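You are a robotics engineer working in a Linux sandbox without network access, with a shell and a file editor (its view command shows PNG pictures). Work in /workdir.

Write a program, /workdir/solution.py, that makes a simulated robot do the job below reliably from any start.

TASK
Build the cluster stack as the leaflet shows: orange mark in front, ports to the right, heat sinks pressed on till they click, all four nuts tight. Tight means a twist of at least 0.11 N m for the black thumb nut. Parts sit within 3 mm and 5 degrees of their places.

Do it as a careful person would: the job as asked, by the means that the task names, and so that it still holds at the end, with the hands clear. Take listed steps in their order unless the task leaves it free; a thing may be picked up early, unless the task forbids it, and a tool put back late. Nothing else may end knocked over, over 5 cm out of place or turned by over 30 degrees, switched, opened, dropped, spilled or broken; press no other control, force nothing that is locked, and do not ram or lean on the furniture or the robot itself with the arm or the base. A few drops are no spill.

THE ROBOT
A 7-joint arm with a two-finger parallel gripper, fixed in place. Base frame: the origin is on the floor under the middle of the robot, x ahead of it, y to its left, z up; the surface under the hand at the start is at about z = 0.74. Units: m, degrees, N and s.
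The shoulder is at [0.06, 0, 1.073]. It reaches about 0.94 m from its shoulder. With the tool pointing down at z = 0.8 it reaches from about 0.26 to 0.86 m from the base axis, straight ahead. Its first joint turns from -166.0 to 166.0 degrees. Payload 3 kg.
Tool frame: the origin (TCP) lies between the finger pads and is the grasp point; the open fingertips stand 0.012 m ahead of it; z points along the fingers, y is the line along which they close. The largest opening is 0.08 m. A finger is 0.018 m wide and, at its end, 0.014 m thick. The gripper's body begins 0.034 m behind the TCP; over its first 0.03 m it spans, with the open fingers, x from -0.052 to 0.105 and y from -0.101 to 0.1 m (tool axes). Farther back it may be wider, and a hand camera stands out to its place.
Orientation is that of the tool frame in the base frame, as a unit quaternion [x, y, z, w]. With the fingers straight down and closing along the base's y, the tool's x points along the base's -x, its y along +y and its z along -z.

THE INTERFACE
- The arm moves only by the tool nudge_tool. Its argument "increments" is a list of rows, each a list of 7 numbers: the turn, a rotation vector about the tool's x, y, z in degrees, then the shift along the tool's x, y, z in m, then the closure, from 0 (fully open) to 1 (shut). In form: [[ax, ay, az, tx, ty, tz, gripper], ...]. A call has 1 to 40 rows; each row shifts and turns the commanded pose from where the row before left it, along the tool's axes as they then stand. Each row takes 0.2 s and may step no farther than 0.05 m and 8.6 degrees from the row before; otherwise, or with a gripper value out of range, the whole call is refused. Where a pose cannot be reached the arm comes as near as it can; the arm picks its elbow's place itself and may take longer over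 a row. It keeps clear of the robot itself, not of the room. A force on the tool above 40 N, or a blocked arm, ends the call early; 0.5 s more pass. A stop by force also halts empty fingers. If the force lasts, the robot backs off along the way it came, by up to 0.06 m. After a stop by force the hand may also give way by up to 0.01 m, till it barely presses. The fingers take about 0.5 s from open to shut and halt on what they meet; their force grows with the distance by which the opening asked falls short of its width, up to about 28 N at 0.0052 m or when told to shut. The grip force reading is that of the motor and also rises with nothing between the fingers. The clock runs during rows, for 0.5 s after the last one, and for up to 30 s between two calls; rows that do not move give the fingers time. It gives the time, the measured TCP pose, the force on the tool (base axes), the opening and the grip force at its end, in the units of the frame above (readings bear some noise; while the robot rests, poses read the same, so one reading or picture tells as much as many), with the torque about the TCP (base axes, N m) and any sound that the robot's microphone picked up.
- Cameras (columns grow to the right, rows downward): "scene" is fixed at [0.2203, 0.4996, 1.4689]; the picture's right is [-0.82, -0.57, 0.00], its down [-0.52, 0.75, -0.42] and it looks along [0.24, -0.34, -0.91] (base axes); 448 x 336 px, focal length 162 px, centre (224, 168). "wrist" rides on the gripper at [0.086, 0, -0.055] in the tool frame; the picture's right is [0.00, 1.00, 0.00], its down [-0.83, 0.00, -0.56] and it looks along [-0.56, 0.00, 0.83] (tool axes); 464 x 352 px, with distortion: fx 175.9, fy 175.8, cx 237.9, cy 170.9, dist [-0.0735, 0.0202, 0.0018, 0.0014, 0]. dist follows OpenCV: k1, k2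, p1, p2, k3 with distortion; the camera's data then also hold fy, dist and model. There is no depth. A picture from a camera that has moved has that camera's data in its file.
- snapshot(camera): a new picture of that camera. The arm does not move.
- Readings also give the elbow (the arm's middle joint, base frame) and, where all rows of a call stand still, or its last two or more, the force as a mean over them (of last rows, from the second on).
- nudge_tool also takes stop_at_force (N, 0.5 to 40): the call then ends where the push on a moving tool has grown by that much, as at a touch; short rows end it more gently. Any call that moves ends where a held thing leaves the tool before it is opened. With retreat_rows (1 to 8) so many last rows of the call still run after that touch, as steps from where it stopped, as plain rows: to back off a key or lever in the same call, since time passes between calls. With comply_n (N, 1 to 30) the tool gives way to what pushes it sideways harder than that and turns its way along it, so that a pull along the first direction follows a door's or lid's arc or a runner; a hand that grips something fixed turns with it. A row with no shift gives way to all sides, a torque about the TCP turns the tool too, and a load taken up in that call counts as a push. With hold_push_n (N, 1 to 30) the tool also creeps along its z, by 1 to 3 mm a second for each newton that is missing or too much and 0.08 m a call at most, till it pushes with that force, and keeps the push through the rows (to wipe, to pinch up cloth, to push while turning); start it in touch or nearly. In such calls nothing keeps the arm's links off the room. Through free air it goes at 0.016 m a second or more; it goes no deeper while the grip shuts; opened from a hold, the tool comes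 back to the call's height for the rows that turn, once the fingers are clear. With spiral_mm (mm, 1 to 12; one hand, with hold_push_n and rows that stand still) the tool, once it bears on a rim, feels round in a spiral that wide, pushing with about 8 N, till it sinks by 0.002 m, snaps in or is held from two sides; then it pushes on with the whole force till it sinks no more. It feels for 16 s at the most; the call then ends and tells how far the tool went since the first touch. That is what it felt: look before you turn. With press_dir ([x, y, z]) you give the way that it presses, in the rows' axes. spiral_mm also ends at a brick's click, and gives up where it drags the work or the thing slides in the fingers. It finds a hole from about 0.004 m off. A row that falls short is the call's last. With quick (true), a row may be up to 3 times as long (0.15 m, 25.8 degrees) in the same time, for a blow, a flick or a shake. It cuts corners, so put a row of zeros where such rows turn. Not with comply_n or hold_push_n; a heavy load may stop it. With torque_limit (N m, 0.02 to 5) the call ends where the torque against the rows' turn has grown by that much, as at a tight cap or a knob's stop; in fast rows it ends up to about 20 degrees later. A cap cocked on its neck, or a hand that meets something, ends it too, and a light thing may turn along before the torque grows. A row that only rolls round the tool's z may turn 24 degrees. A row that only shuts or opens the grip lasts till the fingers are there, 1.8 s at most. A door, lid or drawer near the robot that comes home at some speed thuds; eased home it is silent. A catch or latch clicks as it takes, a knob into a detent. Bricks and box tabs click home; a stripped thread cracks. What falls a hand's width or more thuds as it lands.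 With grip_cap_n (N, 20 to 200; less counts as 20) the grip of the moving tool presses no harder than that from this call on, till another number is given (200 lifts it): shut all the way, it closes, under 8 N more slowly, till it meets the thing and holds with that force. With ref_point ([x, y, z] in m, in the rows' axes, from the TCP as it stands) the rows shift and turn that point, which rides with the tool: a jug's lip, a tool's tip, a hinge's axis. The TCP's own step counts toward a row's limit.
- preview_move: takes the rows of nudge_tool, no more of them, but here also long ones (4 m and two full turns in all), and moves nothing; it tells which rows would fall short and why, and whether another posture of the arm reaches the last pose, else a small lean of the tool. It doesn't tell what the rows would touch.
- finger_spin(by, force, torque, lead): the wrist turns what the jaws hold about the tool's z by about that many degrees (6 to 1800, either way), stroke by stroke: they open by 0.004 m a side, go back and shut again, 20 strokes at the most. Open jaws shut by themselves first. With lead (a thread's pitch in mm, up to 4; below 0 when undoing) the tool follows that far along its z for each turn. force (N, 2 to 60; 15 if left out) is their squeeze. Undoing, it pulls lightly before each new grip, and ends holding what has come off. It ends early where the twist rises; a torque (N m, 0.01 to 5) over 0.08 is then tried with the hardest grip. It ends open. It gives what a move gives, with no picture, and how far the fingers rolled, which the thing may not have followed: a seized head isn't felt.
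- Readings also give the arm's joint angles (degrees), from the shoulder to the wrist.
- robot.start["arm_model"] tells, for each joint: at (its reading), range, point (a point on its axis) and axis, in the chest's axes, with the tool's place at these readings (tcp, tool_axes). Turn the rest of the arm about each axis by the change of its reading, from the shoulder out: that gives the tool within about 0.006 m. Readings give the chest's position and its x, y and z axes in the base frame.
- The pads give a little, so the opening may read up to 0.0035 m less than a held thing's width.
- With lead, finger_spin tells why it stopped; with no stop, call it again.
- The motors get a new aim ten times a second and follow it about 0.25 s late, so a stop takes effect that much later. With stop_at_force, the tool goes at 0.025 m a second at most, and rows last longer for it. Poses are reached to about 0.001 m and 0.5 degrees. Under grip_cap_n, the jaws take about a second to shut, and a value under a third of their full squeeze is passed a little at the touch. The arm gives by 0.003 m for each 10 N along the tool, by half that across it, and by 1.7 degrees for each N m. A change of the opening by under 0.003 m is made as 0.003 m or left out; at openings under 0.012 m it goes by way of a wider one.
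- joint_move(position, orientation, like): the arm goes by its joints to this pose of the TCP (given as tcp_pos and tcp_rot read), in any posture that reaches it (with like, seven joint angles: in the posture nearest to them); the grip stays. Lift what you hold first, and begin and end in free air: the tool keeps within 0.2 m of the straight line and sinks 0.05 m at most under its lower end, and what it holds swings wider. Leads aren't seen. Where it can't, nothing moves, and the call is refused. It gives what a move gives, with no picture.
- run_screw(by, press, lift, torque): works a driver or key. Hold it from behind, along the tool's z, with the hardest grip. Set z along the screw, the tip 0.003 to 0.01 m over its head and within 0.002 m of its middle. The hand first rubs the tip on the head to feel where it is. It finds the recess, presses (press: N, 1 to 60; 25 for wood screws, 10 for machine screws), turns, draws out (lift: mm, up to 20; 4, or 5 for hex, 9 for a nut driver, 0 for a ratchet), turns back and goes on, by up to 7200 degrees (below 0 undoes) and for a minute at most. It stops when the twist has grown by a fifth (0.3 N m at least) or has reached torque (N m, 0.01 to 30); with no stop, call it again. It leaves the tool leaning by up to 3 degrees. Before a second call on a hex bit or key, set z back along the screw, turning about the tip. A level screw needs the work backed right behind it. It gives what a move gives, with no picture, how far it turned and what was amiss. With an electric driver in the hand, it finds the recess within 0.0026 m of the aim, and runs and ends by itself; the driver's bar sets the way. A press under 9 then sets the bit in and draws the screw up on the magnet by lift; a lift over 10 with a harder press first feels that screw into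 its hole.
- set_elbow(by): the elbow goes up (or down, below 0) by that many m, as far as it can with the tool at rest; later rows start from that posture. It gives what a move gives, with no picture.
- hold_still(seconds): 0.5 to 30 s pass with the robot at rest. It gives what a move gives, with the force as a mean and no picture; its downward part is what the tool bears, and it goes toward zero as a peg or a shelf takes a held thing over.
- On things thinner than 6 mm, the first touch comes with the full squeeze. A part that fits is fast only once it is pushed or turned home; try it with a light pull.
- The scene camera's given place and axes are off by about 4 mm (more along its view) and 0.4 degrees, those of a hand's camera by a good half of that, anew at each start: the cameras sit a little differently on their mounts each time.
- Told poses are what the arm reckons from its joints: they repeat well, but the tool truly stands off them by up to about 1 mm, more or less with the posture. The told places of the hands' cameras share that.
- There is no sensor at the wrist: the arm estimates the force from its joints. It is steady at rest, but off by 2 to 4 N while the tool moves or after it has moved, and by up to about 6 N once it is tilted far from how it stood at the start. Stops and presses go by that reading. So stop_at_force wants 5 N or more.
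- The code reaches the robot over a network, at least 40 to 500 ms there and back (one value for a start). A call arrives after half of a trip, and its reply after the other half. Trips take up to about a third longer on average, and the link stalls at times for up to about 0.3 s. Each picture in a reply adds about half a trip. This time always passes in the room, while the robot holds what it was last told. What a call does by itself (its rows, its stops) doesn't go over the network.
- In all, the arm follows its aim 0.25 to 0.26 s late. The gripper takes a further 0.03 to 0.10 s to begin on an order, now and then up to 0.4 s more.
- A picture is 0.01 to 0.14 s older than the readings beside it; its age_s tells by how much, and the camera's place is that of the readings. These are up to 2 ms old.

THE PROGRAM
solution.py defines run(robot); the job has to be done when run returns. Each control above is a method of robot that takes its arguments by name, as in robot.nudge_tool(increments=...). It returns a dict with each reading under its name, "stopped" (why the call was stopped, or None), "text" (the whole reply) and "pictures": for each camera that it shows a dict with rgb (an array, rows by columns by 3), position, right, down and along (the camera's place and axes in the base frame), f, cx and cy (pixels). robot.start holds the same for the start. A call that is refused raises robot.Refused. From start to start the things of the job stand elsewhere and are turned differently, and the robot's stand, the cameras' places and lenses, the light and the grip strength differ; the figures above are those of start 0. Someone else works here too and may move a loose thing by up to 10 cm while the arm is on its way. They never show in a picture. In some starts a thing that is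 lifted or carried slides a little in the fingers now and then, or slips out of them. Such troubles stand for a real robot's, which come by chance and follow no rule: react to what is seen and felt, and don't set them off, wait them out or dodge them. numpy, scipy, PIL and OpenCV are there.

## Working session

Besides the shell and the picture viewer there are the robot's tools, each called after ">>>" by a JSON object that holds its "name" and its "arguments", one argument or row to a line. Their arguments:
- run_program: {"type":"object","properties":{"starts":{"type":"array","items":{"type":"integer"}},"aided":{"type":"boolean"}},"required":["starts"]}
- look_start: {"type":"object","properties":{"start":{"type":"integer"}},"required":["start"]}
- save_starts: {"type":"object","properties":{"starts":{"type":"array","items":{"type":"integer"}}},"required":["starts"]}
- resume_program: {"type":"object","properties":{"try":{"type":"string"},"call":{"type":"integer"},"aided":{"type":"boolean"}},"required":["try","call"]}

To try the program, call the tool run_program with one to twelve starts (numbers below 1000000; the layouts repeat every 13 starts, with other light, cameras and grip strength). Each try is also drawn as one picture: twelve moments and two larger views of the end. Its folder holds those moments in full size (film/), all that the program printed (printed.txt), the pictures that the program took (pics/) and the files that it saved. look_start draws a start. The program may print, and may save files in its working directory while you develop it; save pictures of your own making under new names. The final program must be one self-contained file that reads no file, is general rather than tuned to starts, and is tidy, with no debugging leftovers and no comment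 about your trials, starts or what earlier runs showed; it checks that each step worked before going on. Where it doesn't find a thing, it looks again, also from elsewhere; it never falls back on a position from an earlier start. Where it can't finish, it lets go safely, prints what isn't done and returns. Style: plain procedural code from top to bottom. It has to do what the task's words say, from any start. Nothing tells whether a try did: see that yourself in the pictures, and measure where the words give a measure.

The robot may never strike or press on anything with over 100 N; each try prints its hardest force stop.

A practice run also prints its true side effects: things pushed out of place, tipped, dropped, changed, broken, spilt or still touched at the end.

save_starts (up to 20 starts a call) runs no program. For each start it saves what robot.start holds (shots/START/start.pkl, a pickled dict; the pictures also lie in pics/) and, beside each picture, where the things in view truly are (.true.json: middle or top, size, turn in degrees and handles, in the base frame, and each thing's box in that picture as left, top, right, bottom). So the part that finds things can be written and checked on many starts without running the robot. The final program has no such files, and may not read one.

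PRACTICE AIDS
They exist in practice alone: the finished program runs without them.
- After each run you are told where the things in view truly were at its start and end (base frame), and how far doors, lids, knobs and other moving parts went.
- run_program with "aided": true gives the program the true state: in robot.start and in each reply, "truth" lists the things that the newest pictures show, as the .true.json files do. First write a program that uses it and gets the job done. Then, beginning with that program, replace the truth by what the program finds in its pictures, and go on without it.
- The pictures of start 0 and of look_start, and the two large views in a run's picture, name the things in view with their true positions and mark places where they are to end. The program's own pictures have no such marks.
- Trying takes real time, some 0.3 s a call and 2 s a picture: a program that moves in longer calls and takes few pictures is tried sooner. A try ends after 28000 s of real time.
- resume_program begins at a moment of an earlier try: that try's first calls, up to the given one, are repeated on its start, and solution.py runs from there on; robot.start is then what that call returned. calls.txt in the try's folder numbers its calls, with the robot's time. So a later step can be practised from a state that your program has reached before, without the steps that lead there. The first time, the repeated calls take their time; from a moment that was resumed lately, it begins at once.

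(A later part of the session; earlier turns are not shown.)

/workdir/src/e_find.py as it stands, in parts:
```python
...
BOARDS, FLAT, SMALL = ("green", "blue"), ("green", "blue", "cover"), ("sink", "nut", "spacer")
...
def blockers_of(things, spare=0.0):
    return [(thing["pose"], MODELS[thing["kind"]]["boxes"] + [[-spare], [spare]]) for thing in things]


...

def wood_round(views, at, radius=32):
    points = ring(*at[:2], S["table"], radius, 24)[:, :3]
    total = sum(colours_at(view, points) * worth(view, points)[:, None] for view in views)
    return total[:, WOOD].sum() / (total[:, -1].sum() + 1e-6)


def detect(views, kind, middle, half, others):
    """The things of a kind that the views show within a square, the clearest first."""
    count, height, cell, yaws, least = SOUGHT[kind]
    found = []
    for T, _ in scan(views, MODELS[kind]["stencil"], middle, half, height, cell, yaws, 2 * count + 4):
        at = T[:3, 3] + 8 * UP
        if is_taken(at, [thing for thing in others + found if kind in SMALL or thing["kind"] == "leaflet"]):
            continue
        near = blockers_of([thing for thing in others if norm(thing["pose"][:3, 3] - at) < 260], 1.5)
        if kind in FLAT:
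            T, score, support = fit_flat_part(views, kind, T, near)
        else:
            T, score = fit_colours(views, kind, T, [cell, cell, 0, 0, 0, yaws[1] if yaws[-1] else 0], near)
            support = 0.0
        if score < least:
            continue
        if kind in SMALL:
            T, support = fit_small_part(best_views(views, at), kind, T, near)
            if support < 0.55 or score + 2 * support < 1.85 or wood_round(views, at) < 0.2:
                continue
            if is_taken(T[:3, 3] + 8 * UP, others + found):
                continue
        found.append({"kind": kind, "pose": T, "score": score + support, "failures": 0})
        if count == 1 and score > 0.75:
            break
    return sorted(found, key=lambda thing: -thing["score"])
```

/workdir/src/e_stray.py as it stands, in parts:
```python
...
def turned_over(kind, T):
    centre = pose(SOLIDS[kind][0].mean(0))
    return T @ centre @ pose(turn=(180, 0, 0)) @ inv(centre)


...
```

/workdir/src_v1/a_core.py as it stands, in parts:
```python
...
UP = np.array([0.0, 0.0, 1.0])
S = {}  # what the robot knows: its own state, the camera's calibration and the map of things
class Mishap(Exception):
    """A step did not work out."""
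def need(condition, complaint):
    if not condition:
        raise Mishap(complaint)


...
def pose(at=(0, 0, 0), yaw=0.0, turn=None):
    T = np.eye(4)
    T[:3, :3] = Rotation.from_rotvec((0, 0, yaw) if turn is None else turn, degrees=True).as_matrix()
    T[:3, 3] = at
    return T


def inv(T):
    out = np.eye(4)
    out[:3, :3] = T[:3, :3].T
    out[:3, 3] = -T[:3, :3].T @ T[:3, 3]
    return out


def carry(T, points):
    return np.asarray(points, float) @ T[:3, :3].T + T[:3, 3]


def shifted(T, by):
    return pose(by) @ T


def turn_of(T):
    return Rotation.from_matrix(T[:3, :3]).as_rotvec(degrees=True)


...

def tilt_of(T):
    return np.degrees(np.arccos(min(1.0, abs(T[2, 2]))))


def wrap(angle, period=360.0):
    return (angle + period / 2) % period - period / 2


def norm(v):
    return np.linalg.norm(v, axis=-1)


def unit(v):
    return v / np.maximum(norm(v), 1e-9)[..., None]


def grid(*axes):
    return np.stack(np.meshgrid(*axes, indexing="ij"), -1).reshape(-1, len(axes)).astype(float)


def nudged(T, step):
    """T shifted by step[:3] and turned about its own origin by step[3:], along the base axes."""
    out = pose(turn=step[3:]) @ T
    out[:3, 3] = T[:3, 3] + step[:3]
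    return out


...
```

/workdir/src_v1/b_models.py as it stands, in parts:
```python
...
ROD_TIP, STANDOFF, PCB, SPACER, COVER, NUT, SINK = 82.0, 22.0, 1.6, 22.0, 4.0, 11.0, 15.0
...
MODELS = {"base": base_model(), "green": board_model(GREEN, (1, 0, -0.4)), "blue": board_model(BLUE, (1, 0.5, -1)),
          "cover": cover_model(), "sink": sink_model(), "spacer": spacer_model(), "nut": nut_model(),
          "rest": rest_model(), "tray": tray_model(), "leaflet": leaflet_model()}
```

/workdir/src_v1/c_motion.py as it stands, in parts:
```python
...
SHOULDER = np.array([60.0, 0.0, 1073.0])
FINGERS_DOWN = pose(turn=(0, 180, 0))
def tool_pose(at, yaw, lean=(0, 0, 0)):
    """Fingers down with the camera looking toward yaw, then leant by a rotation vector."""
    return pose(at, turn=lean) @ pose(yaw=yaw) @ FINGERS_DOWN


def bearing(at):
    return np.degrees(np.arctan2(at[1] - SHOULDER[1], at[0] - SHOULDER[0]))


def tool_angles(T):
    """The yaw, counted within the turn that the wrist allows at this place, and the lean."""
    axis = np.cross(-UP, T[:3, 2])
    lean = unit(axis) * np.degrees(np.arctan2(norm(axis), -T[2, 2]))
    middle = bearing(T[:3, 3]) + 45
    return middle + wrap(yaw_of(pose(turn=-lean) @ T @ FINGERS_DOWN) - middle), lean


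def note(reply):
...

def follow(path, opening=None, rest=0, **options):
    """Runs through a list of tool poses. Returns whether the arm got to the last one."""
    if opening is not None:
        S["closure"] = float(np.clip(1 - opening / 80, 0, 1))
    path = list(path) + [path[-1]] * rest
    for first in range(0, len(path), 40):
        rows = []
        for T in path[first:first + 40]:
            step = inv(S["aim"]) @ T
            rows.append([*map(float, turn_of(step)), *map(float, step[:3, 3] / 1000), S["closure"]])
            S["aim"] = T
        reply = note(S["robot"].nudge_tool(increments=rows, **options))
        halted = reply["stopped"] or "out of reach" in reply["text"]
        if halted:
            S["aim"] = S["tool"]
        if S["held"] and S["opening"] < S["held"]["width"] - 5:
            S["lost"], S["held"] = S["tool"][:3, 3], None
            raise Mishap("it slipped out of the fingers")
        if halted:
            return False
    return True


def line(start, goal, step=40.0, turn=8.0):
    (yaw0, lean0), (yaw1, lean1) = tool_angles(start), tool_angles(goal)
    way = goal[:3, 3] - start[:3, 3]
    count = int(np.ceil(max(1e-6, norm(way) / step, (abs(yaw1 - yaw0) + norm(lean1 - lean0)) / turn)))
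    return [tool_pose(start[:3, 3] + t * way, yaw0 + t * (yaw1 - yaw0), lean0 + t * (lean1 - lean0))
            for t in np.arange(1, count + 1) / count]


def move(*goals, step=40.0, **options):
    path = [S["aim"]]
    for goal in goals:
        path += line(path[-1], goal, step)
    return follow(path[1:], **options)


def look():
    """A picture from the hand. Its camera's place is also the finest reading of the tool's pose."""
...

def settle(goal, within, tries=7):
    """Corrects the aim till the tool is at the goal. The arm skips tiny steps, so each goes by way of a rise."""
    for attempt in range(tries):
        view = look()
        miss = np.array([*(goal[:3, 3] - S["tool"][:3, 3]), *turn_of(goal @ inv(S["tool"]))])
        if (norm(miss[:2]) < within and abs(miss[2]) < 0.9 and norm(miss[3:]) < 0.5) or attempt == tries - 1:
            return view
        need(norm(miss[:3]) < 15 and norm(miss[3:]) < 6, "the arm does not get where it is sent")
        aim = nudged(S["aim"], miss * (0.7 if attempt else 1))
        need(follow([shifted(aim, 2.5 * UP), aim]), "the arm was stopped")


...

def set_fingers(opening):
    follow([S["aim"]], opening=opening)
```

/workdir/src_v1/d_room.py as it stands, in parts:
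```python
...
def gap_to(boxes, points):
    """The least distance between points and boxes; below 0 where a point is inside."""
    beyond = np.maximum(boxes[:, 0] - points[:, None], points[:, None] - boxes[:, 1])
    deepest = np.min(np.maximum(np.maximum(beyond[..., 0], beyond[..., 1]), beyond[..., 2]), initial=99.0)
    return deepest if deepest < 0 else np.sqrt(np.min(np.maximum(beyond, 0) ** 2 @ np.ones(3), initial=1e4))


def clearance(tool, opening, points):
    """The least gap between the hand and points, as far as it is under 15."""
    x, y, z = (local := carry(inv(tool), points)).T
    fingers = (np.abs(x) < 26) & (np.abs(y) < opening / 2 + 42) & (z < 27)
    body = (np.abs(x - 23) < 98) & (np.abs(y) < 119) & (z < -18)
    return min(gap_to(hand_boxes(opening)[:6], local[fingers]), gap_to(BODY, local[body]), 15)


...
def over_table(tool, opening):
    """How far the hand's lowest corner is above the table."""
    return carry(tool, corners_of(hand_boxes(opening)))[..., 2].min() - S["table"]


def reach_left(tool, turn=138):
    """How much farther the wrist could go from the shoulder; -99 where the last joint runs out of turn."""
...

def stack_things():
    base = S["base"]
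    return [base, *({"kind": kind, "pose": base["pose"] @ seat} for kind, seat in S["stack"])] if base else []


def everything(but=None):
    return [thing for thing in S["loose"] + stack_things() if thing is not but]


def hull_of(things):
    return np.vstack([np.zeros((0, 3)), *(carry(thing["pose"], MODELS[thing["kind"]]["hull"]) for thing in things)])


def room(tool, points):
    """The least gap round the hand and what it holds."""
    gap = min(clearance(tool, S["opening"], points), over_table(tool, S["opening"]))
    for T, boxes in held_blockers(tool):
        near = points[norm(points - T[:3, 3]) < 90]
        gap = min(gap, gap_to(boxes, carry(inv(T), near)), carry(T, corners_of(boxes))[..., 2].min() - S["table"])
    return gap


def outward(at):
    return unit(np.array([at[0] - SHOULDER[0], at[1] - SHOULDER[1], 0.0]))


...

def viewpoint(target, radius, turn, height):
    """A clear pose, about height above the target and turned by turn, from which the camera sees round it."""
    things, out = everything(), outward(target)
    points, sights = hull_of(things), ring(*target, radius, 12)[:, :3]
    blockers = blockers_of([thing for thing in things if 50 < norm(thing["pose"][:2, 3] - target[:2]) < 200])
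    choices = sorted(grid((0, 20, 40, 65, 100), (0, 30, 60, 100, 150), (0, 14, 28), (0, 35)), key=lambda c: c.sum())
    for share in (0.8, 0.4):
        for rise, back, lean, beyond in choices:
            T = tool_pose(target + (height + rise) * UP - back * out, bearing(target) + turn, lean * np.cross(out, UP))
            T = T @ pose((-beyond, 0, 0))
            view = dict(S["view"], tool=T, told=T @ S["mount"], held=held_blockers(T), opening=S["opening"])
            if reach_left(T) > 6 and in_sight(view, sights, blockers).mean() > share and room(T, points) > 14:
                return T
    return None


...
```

```bash
cd /workdir
python3 - <<'E'
import re
def sub(f,a,b,n=1):
    s=open(f).read(); assert s.count(a)>=1,(f,a); open(f,'w').write(s.replace(a,b) if n==0 else s.replace(a,b,n))
def cut(f,a,b,new):
    s=open(f).read(); i=s.index(a); j=s.index(b,i) if b else len(s); open(f,'w').write(s[:i]+new+s[j:])

f='src/a_core.py'
sub(f,'''def tilt_of(T):
    return np.degrees(np.arccos(min(1.0, abs(T[2, 2]))))
''','''def tilt_of(T):
    """How far a thing's z is from straight up."""
    return np.degrees(np.arccos(np.clip(T[2, 2], -1, 1)))


def lean_of(T):
    """How far a tool's z is from straight down, or a held part's z from straight toward the wrist."""
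    return 180 - tilt_of(T)
''')

f='src/c_motion.py'
cut(f,'def follow(','def line(','''def rows_for(path):
    steps = [inv(a) @ b for a, b in zip([S["aim"], *path], path)]
    return [[*map(float, turn_of(step)), *map(float, step[:3, 3] / 1000), S["closure"]] for step in steps]


def follow(path, opening=None, rest=0, **options):
    """Runs through a list of tool poses. Returns whether the arm got to the last one."""
    if opening is not None:
        S["closure"] = float(np.clip(1 - opening / 80, 0, 1))
    path = list(path) + [path[-1]] * rest
    for first in range(0, len(path), 40):
        reply = note(S["robot"].nudge_tool(increments=rows_for(path[first:first + 40]), **options))
        halted = reply["stopped"] or "out of reach" in reply["text"]
        S["aim"] = S["tool"] if halted else path[first:first + 40][-1]
        if S["held"] and S["opening"] < S["held"]["width"] - 5:
            S["astray"] = give_up_hold()
            raise Mishap("it slipped out of the fingers")
        if halted:
            return False
    return True


def new_thing(kind, T, score=2.0, stray=False):
    """A stray is a part that may lie anyhow and on anything."""
    return {"kind": kind, "pose": T, "score": score, "stray": stray, "failures": 0}


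def give_up_hold():
    """The part that was held, at the place where it left the hand."""
    held, S["held"] = S["held"], None
    return new_thing(held["kind"], S["tool"] @ held["grip"], stray=True)


''')
cut(f,'def settle(','def set_fingers','''def correct(goal, within, share):
    """Returns whether the tool is at the goal; if not, it mends the aim, by way of a rise, as tiny steps are skipped."""
    miss = np.array([*(goal[:3, 3] - S["tool"][:3, 3]), *turn_of(goal @ inv(S["tool"]))])
    if norm(miss[:2]) < within and abs(miss[2]) < 0.9 and norm(miss[3:]) < 0.5:
        return True
    need(norm(miss[:3]) < 25 and norm(miss[3:]) < 18, "the arm does not get where it is sent")
    aim = nudged(S["aim"], share * miss)
    need(move(shifted(aim, 2.5 * UP), aim), "the arm was stopped")
    return False


def settle(goal, within):
    """Brings the tool exactly to a pose. Returns the picture from there."""
    for share in (1, 0.7, 0.7):
        view = look()
        if correct(goal, within, share):
            return view
    return look()


def push(way, step, enough=np.inf):
    """Moves straight on till something resists, and a little harder if more than enough is left. Returns the rest."""
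    end, direction, left = S["tool"][:3, 3] + way, unit(way), norm(way)
    for force in (7, 10):
        if move(shifted(S["aim"], left * direction), step=step, stop_at_force=force):
            return 0.0
        left = max(0.0, (end - S["tool"][:3, 3]) @ direction)
        if left <= enough:
            break
    return left


''')

f='src/d_room.py'
sub(f,'''def stack_things():''','''def in_reach(tool):
    """Whether the arm can take a pose; where the hand leans far, the arm itself is asked."""
    if lean_of(tool) < 25:
        return True
    return "short by" not in S["robot"].preview_move(increments=rows_for(line(S["aim"], tool, 80, 20)))["text"]


def stack_things():''')
cut(f,'def go(','def viewpoint','''def clear_height(tool, least, points):
    return next((z for z in np.arange(least, 1110, 8) if room(shifted(tool, (z - tool[2, 3]) * UP), points) > 10), 1e4)


def go(goal):
    """Rises as far as it must, crosses over and comes straight down to the goal. A held part is carried low."""
    points, start = hull_of(everything()), S["aim"]
    least = min(start[2, 3], goal[2, 3])
    if S["held"]:
        least = start[2, 3] + S["table"] + 34 - hull_of([held_thing(start)])[:, 2].min()
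    for back in (0, 80, 200):
        inner = [shifted(T, -back * outward(T[:3, 3])) for T in (start, goal)] if back else []
        corners = [start, *inner, goal]
        across = [start, *(T for a, b in zip(corners, corners[1:]) for T in line(a, b, 13, 4))]
        heights = np.array([clear_height(T, least if S["held"] else max(least, T[2, 3]), points) for T in across])
        heights[[0, -1]] = np.maximum(heights[[0, -1]], (start[2, 3], goal[2, 3]))
        apart = np.abs(np.subtract.outer(range(len(across)), range(len(across))))
        heights = np.max(heights - 15 * np.maximum(apart - 2, 0), axis=1)
        across = [shifted(T, (z - T[2, 3]) * UP) for T, z in zip(across, heights)]
        if all(reach_left(T, 170) > -1 for T in across):
            break
    else:
        raise Mishap("there is no clear way")
    path = [*line(start, across[0], 25), *across[::2], across[-1], *line(across[-1], goal, 25)]
    need(follow(path), "the arm was stopped on its way")


''')
sub(f,'''def room(tool, points):''','''def held_thing(tool):
    return new_thing(S["held"]["kind"], tool @ S["held"]["grip"])


def forget(things):
    S["loose"] = [thing for thing in S["loose"] if not any(thing is other for other in things)]


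def room(tool, points):''')
sub(f,'''    gap = min(clearance(tool, S["opening"], points), over''','''    points = points[points[:, 2] > tool[2, 3] - 130]
    gap = min(clearance(tool, S["opening"], points), over''')

f='src/e_find.py'
sub(f,'''found.append({"kind": kind, "pose": T, "score": score + support, "failures": 0})''','''found.append(new_thing(kind, T, score + support))''')
sub(f,'''        near = blockers_of([thing for thing in others if norm''','''        if kind == "leaflet" and not faces(T, middle):
            continue
        near = blockers_of([thing for thing in others if norm''')
sub(f,'''def wood_round(''','''def faces(leaflet, at):
    x, y, _ = carry(inv(leaflet), at)
    return abs(x) < 230 and -420 < y < -60


def wood_round(''')
E
cat > src/f_plan.py <<'E'


# ---------------------------------------------------------------- planning grasps

def about_z(yaws):
    return [pose(yaw=yaw) for yaw in yaws]


# Ways to grip a part: the point that comes between the pads, how far ahead of the TCP it may lie, the turns of the
# hand, the part's width there, and what that way costs.
PORTS, ALL_ROUND = (37.5, 0, PCB + 9), about_z(range(0, 360, 10))
END_ON = [pose(turn=(90, 0, 0)), pose(turn=(-90, 0, 0))]
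BOARD_GRIPS = [(PORTS, (7.5, 9, 11), about_z((90, 270)), 21, 0), (PORTS, (7.5, 9, 11), about_z((0, 180)), 30, 3),
               *(((x, 0, 0.8), (7, 10), about_z((0, 180)), 58, 8) for x in (-35, -10, 15, 35))]
GRIPS = {"green": BOARD_GRIPS, "blue": BOARD_GRIPS,
         "cover": [((x, 0, 2), (6.5, 9, 10.9), about_z((0, 180)), 58, abs(x) / 8) for x in (0, -14, 14, -28, 28, -40, 40)],
         "sink": [((0, 0, 10), (7, 9, 11, 13), about_z((0, 90, 180, 270)), 27, 0), ((0, 0, 7.5), (8, 13), END_ON, 15, 9)],
         "spacer": [((0, 0, 17.5), (7.5,), ALL_ROUND, 12, 0), ((0, 0, 13), (8, 11), ALL_ROUND, 12, 2),
                    ((0, 0, 11), (8, 11), END_ON, 22, 9)],
         "nut": [((0, 0, 7), (8, 10.5, 12.5), ALL_ROUND, 18, 0), ((0, 0, 5.5), (8, 11), END_ON, 11, 9)]}
LOOKS_ALIKE = {"green": about_z([0]), "blue": about_z([0]), "cover": about_z((0, 180)),
               "sink": about_z((0, 90, 180, 270)), "spacer": ALL_ROUND, "nut": ALL_ROUND}
LET_GO_ABOVE = {"green": (0, 2, 4), "blue": (0, 2, 4), "cover": (0, 3), "sink": (2, 3, 4, 5, 6, 7),
                "spacer": (5, 8, 11), "nut": [0]}


def lay_down(kind, grip, width):
    """The tool's pose that has a held part on the table at the origin, as near to upright as the hand allows."""
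    heading, lean = tool_angles(inv(grip))
    for amount in [*np.arange(min(norm(lean), 62), 0, -3), 0]:
        tool = tool_pose((0, 0, 0), heading, amount * unit(lean))
        points = carry(tool @ grip, MODELS[kind]["hull"])
        tool = shifted(tool, [*-points[:, :2].mean(0), S["table"] - points[:, 2].min()])
        lack = 0.5 - over_table(tool, width + 9)
        if lack < 1.5:
            break
    return shifted(tool, max(lack, 0) * UP)


def grasp_choices(kind, T):
    """All ways to grip a part from above, each with its cost. A way that leaves it more nearly upright costs less."""
    rolls = (0, -7, 7, -13, 13) if kind in FLAT else [0]
    skews = (0, -12, 12, -22, 22, -33, 33) if kind in ("cover", "sink") or (kind in SMALL and tilt_of(T) > 30) else [0]
    pitches = [pose(turn=(0, pitch, 0)) for pitch in range(-175, 181, 5)]
    for point, leads, turns, width, cost in GRIPS[kind]:
        at, toppled = pose(point), {}
        for (number, turn), pitch in itertools.product(enumerate(turns), range(len(pitches))):
            hand = at @ turn @ FINGERS_DOWN @ pitches[pitch]
            lean, slant, way = lean_of(T @ hand), lean_of(hand), (point, width, pitch, number * (kind in FLAT))
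            if lean > 58:
                continue
            if way not in toppled:
                grip = inv(hand @ pose((0, 0, -leads[0])))
                toppled[way] = tilt_of(lay_down(kind, grip, width) @ grip) if slant > 20 else 0
            for lead, roll, skew, spare in itertools.product(leads, rolls, skews, (9, 5)):
                yield {"part": T, "hand": T @ hand, "lead": lead, "roll": roll, "skew": skew, "spare": spare,
                       "width": width, "way": (*way, lead, roll),
                       "cost": cost + (lead - leads[0]) / 2 + (9 - spare) * 1.5 + toppled[way] / 3 + lean / 20
                       + (min(slant, 24) + 2 * abs(roll) + abs(skew)) / 8}


def make_grasp(choice):
    """Adds the tool's pose, the fingers' opening, and the part's pose in the hand once the fingers have shut."""
    hand, width, roll, skew = (choice[key] for key in ("hand", "width", "roll", "skew"))
    thin = width > 50
    back = pose((0, 0, thin * width / 2 * abs(np.sin(np.radians(roll))) - choice["lead"]))
    rolled = hand @ pose(turn=(roll, 0, 0))
    tool = nudged(rolled, np.array([0, 0, 0, 0, 0, skew])) @ back
    spread = width / np.cos(np.radians(skew)) + 18 * abs(np.tan(np.radians(skew))) + 0.15 * abs(roll)
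    opening = min(spread + choice["spare"], 80)
    rise = max(0, 0.5 - over_table(tool, opening))
    x, _, z = carry(inv(shifted(tool, rise * UP)), hand[:3, 3])
    return dict(choice, tool=shifted(tool, rise * UP), opening=opening, cost=choice["cost"] + rise / 4,
                grip=inv(shifted((rolled if thin else hand) @ back, rise * UP)) @ choice["part"],
                on_pads=abs(x) < 7 and z <= max(choice["lead"], 11) + 0.01)


def wrist_cost(tool):
    return abs(tool_angles(tool)[0] - bearing(tool[:3, 3]) - 25) / 90 + max(0, 20 - reach_left(tool)) / 5


def approach_gap(tool, opening, points):
    return min(clearance(tool @ pose((0, 0, -back)), opening, points) for back in (0, 10, 20, 32))


def placement(kind, grip, width, seat, near=None):
    """The tool's pose from which a held part is best let go onto its seat, or None. Near is a pose to keep to."""
    if lean_of(grip) > (4 if kind == "nut" else 18) or (kind == "nut" and abs(grip[0, 3]) > 1.5):
        return None
    points, best, most = hull_of(everything()), None, -99
    points = points[norm(points - S["base"]["pose"][:3, 3]) < 330]
    for turn, rise in itertools.product(LOOKS_ALIKE[kind], LET_GO_ABOVE[kind]):
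        tool = shifted(S["base"]["pose"] @ seat @ turn @ inv(grip), rise * UP)
        worth = -wrist_cost(tool) - rise - (0 if near is None else 4 * (norm(turn_of(inv(near) @ tool)) > 5))
        if reach_left(tool) > 3 and worth + 10 > most:
            gap = clearance(tool, width + 6, points)
            worth += 2 * min(gap, 2 if kind == "sink" else 5)
            if gap > 0.7 and worth > most:
                best, most = tool, worth
    return best


def plan_grasp(thing, seat=None):
    """The best clear grasp; if it can, one from which the part can go straight onto its seat."""
    kind, T = thing["kind"], thing["pose"]
    sides = [T, turned_over(kind, T)] if kind in EITHER_WAY_UP and tilt_of(T) > 30 else [T]
    points = hull_of(everything(but=thing))
    points, own = points[norm(points - T[:3, 3]) < 330], hull_of([thing])
    choices = sorted((choice for side in sides for choice in grasp_choices(kind, side)), key=lambda one: one["cost"])
    best, least, fits = None, np.inf, {}
    for grasp in map(make_grasp, choices[:20000]):
        if grasp["cost"] > least + 2:
            break
        tool, opening = grasp["tool"], grasp["opening"]
        cost = grasp["cost"] + wrist_cost(tool)
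        if cost > least or not grasp["on_pads"] or reach_left(tool) < 2 or clearance(tool, opening, own) < 1:
            continue
        gap = approach_gap(tool, opening, points)
        if gap < 1.2:
            continue
        if seat is not None and grasp["way"] not in fits:
            fits[grasp["way"]] = placement(kind, grasp["grip"], grasp["width"], seat) is not None
        cost += 2 * max(0, 5 - gap) + 7 * (not fits.get(grasp["way"], True))
        if cost < least - 0.05 and in_reach(tool):
            best, least = dict(grasp, gap=gap), cost
    return best


def on_desk(at, margin):
    """Whether a place lies among the things that were seen standing on the desk."""
    return cv2.pointPolygonTest(S["desk"], (float(at[0]), float(at[1])), True) > margin


def plan_set_down(avoid):
    """The tool's pose that lays the held part down on a free spot within easy reach."""
    held, here = S["held"], S["tool"][:3, 3]
    level = lay_down(held["kind"], held["grip"], held["width"])
    points, size = np.vstack([hull_of(everything()), avoid]), norm(MODELS[held["kind"]]["hull"][:, :2]).max()
    size += 0.6 * tilt_of(level @ held["grip"])
    spots = grid(np.arange(-300, 900, 15), np.arange(-800, 800, 15), [0])
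    spots = spots[[abs(norm(spot[:2] - SHOULDER[:2]) - 570) < 170 and on_desk(spot, 5) for spot in spots]]
    free = cKDTree(points[:, :2]).query(spots[:, :2])[0] - size
    covered = cKDTree(S["covered"]).query_ball_point(spots[:, :2], size + 8, return_length=True) * 8 / (size + 8) ** 2
    cost = (norm(spots[:, :2] - here[:2]) / 60 + np.maximum(0, 40 - free) / 3 + 12 * covered + 50 * (free < 6)
            + np.maximum(0, 200 - norm(spots[:, :2] - S["base"]["pose"][:2, 3])) / 12)
    for spot in spots[np.argsort(cost)][:80]:
        tools = [tool for tool in (pose(spot) @ turn @ level for turn in ALL_ROUND[::2]) if reach_left(tool) > 10]
        for tool in sorted(tools, key=lambda tool: wrist_cost(tool) + max(0, 60 - reach_left(tool)) / 20):
            landing = gap_to(MODELS[held["kind"]]["boxes"], carry(inv(tool @ held["grip"]), points))
            if landing > 6 and approach_gap(tool, held["width"] + 9, points) > 8 and in_reach(tool):
                return tool
    raise Mishap("there is no free spot on the desk")
E
```

```text
(no output)
```

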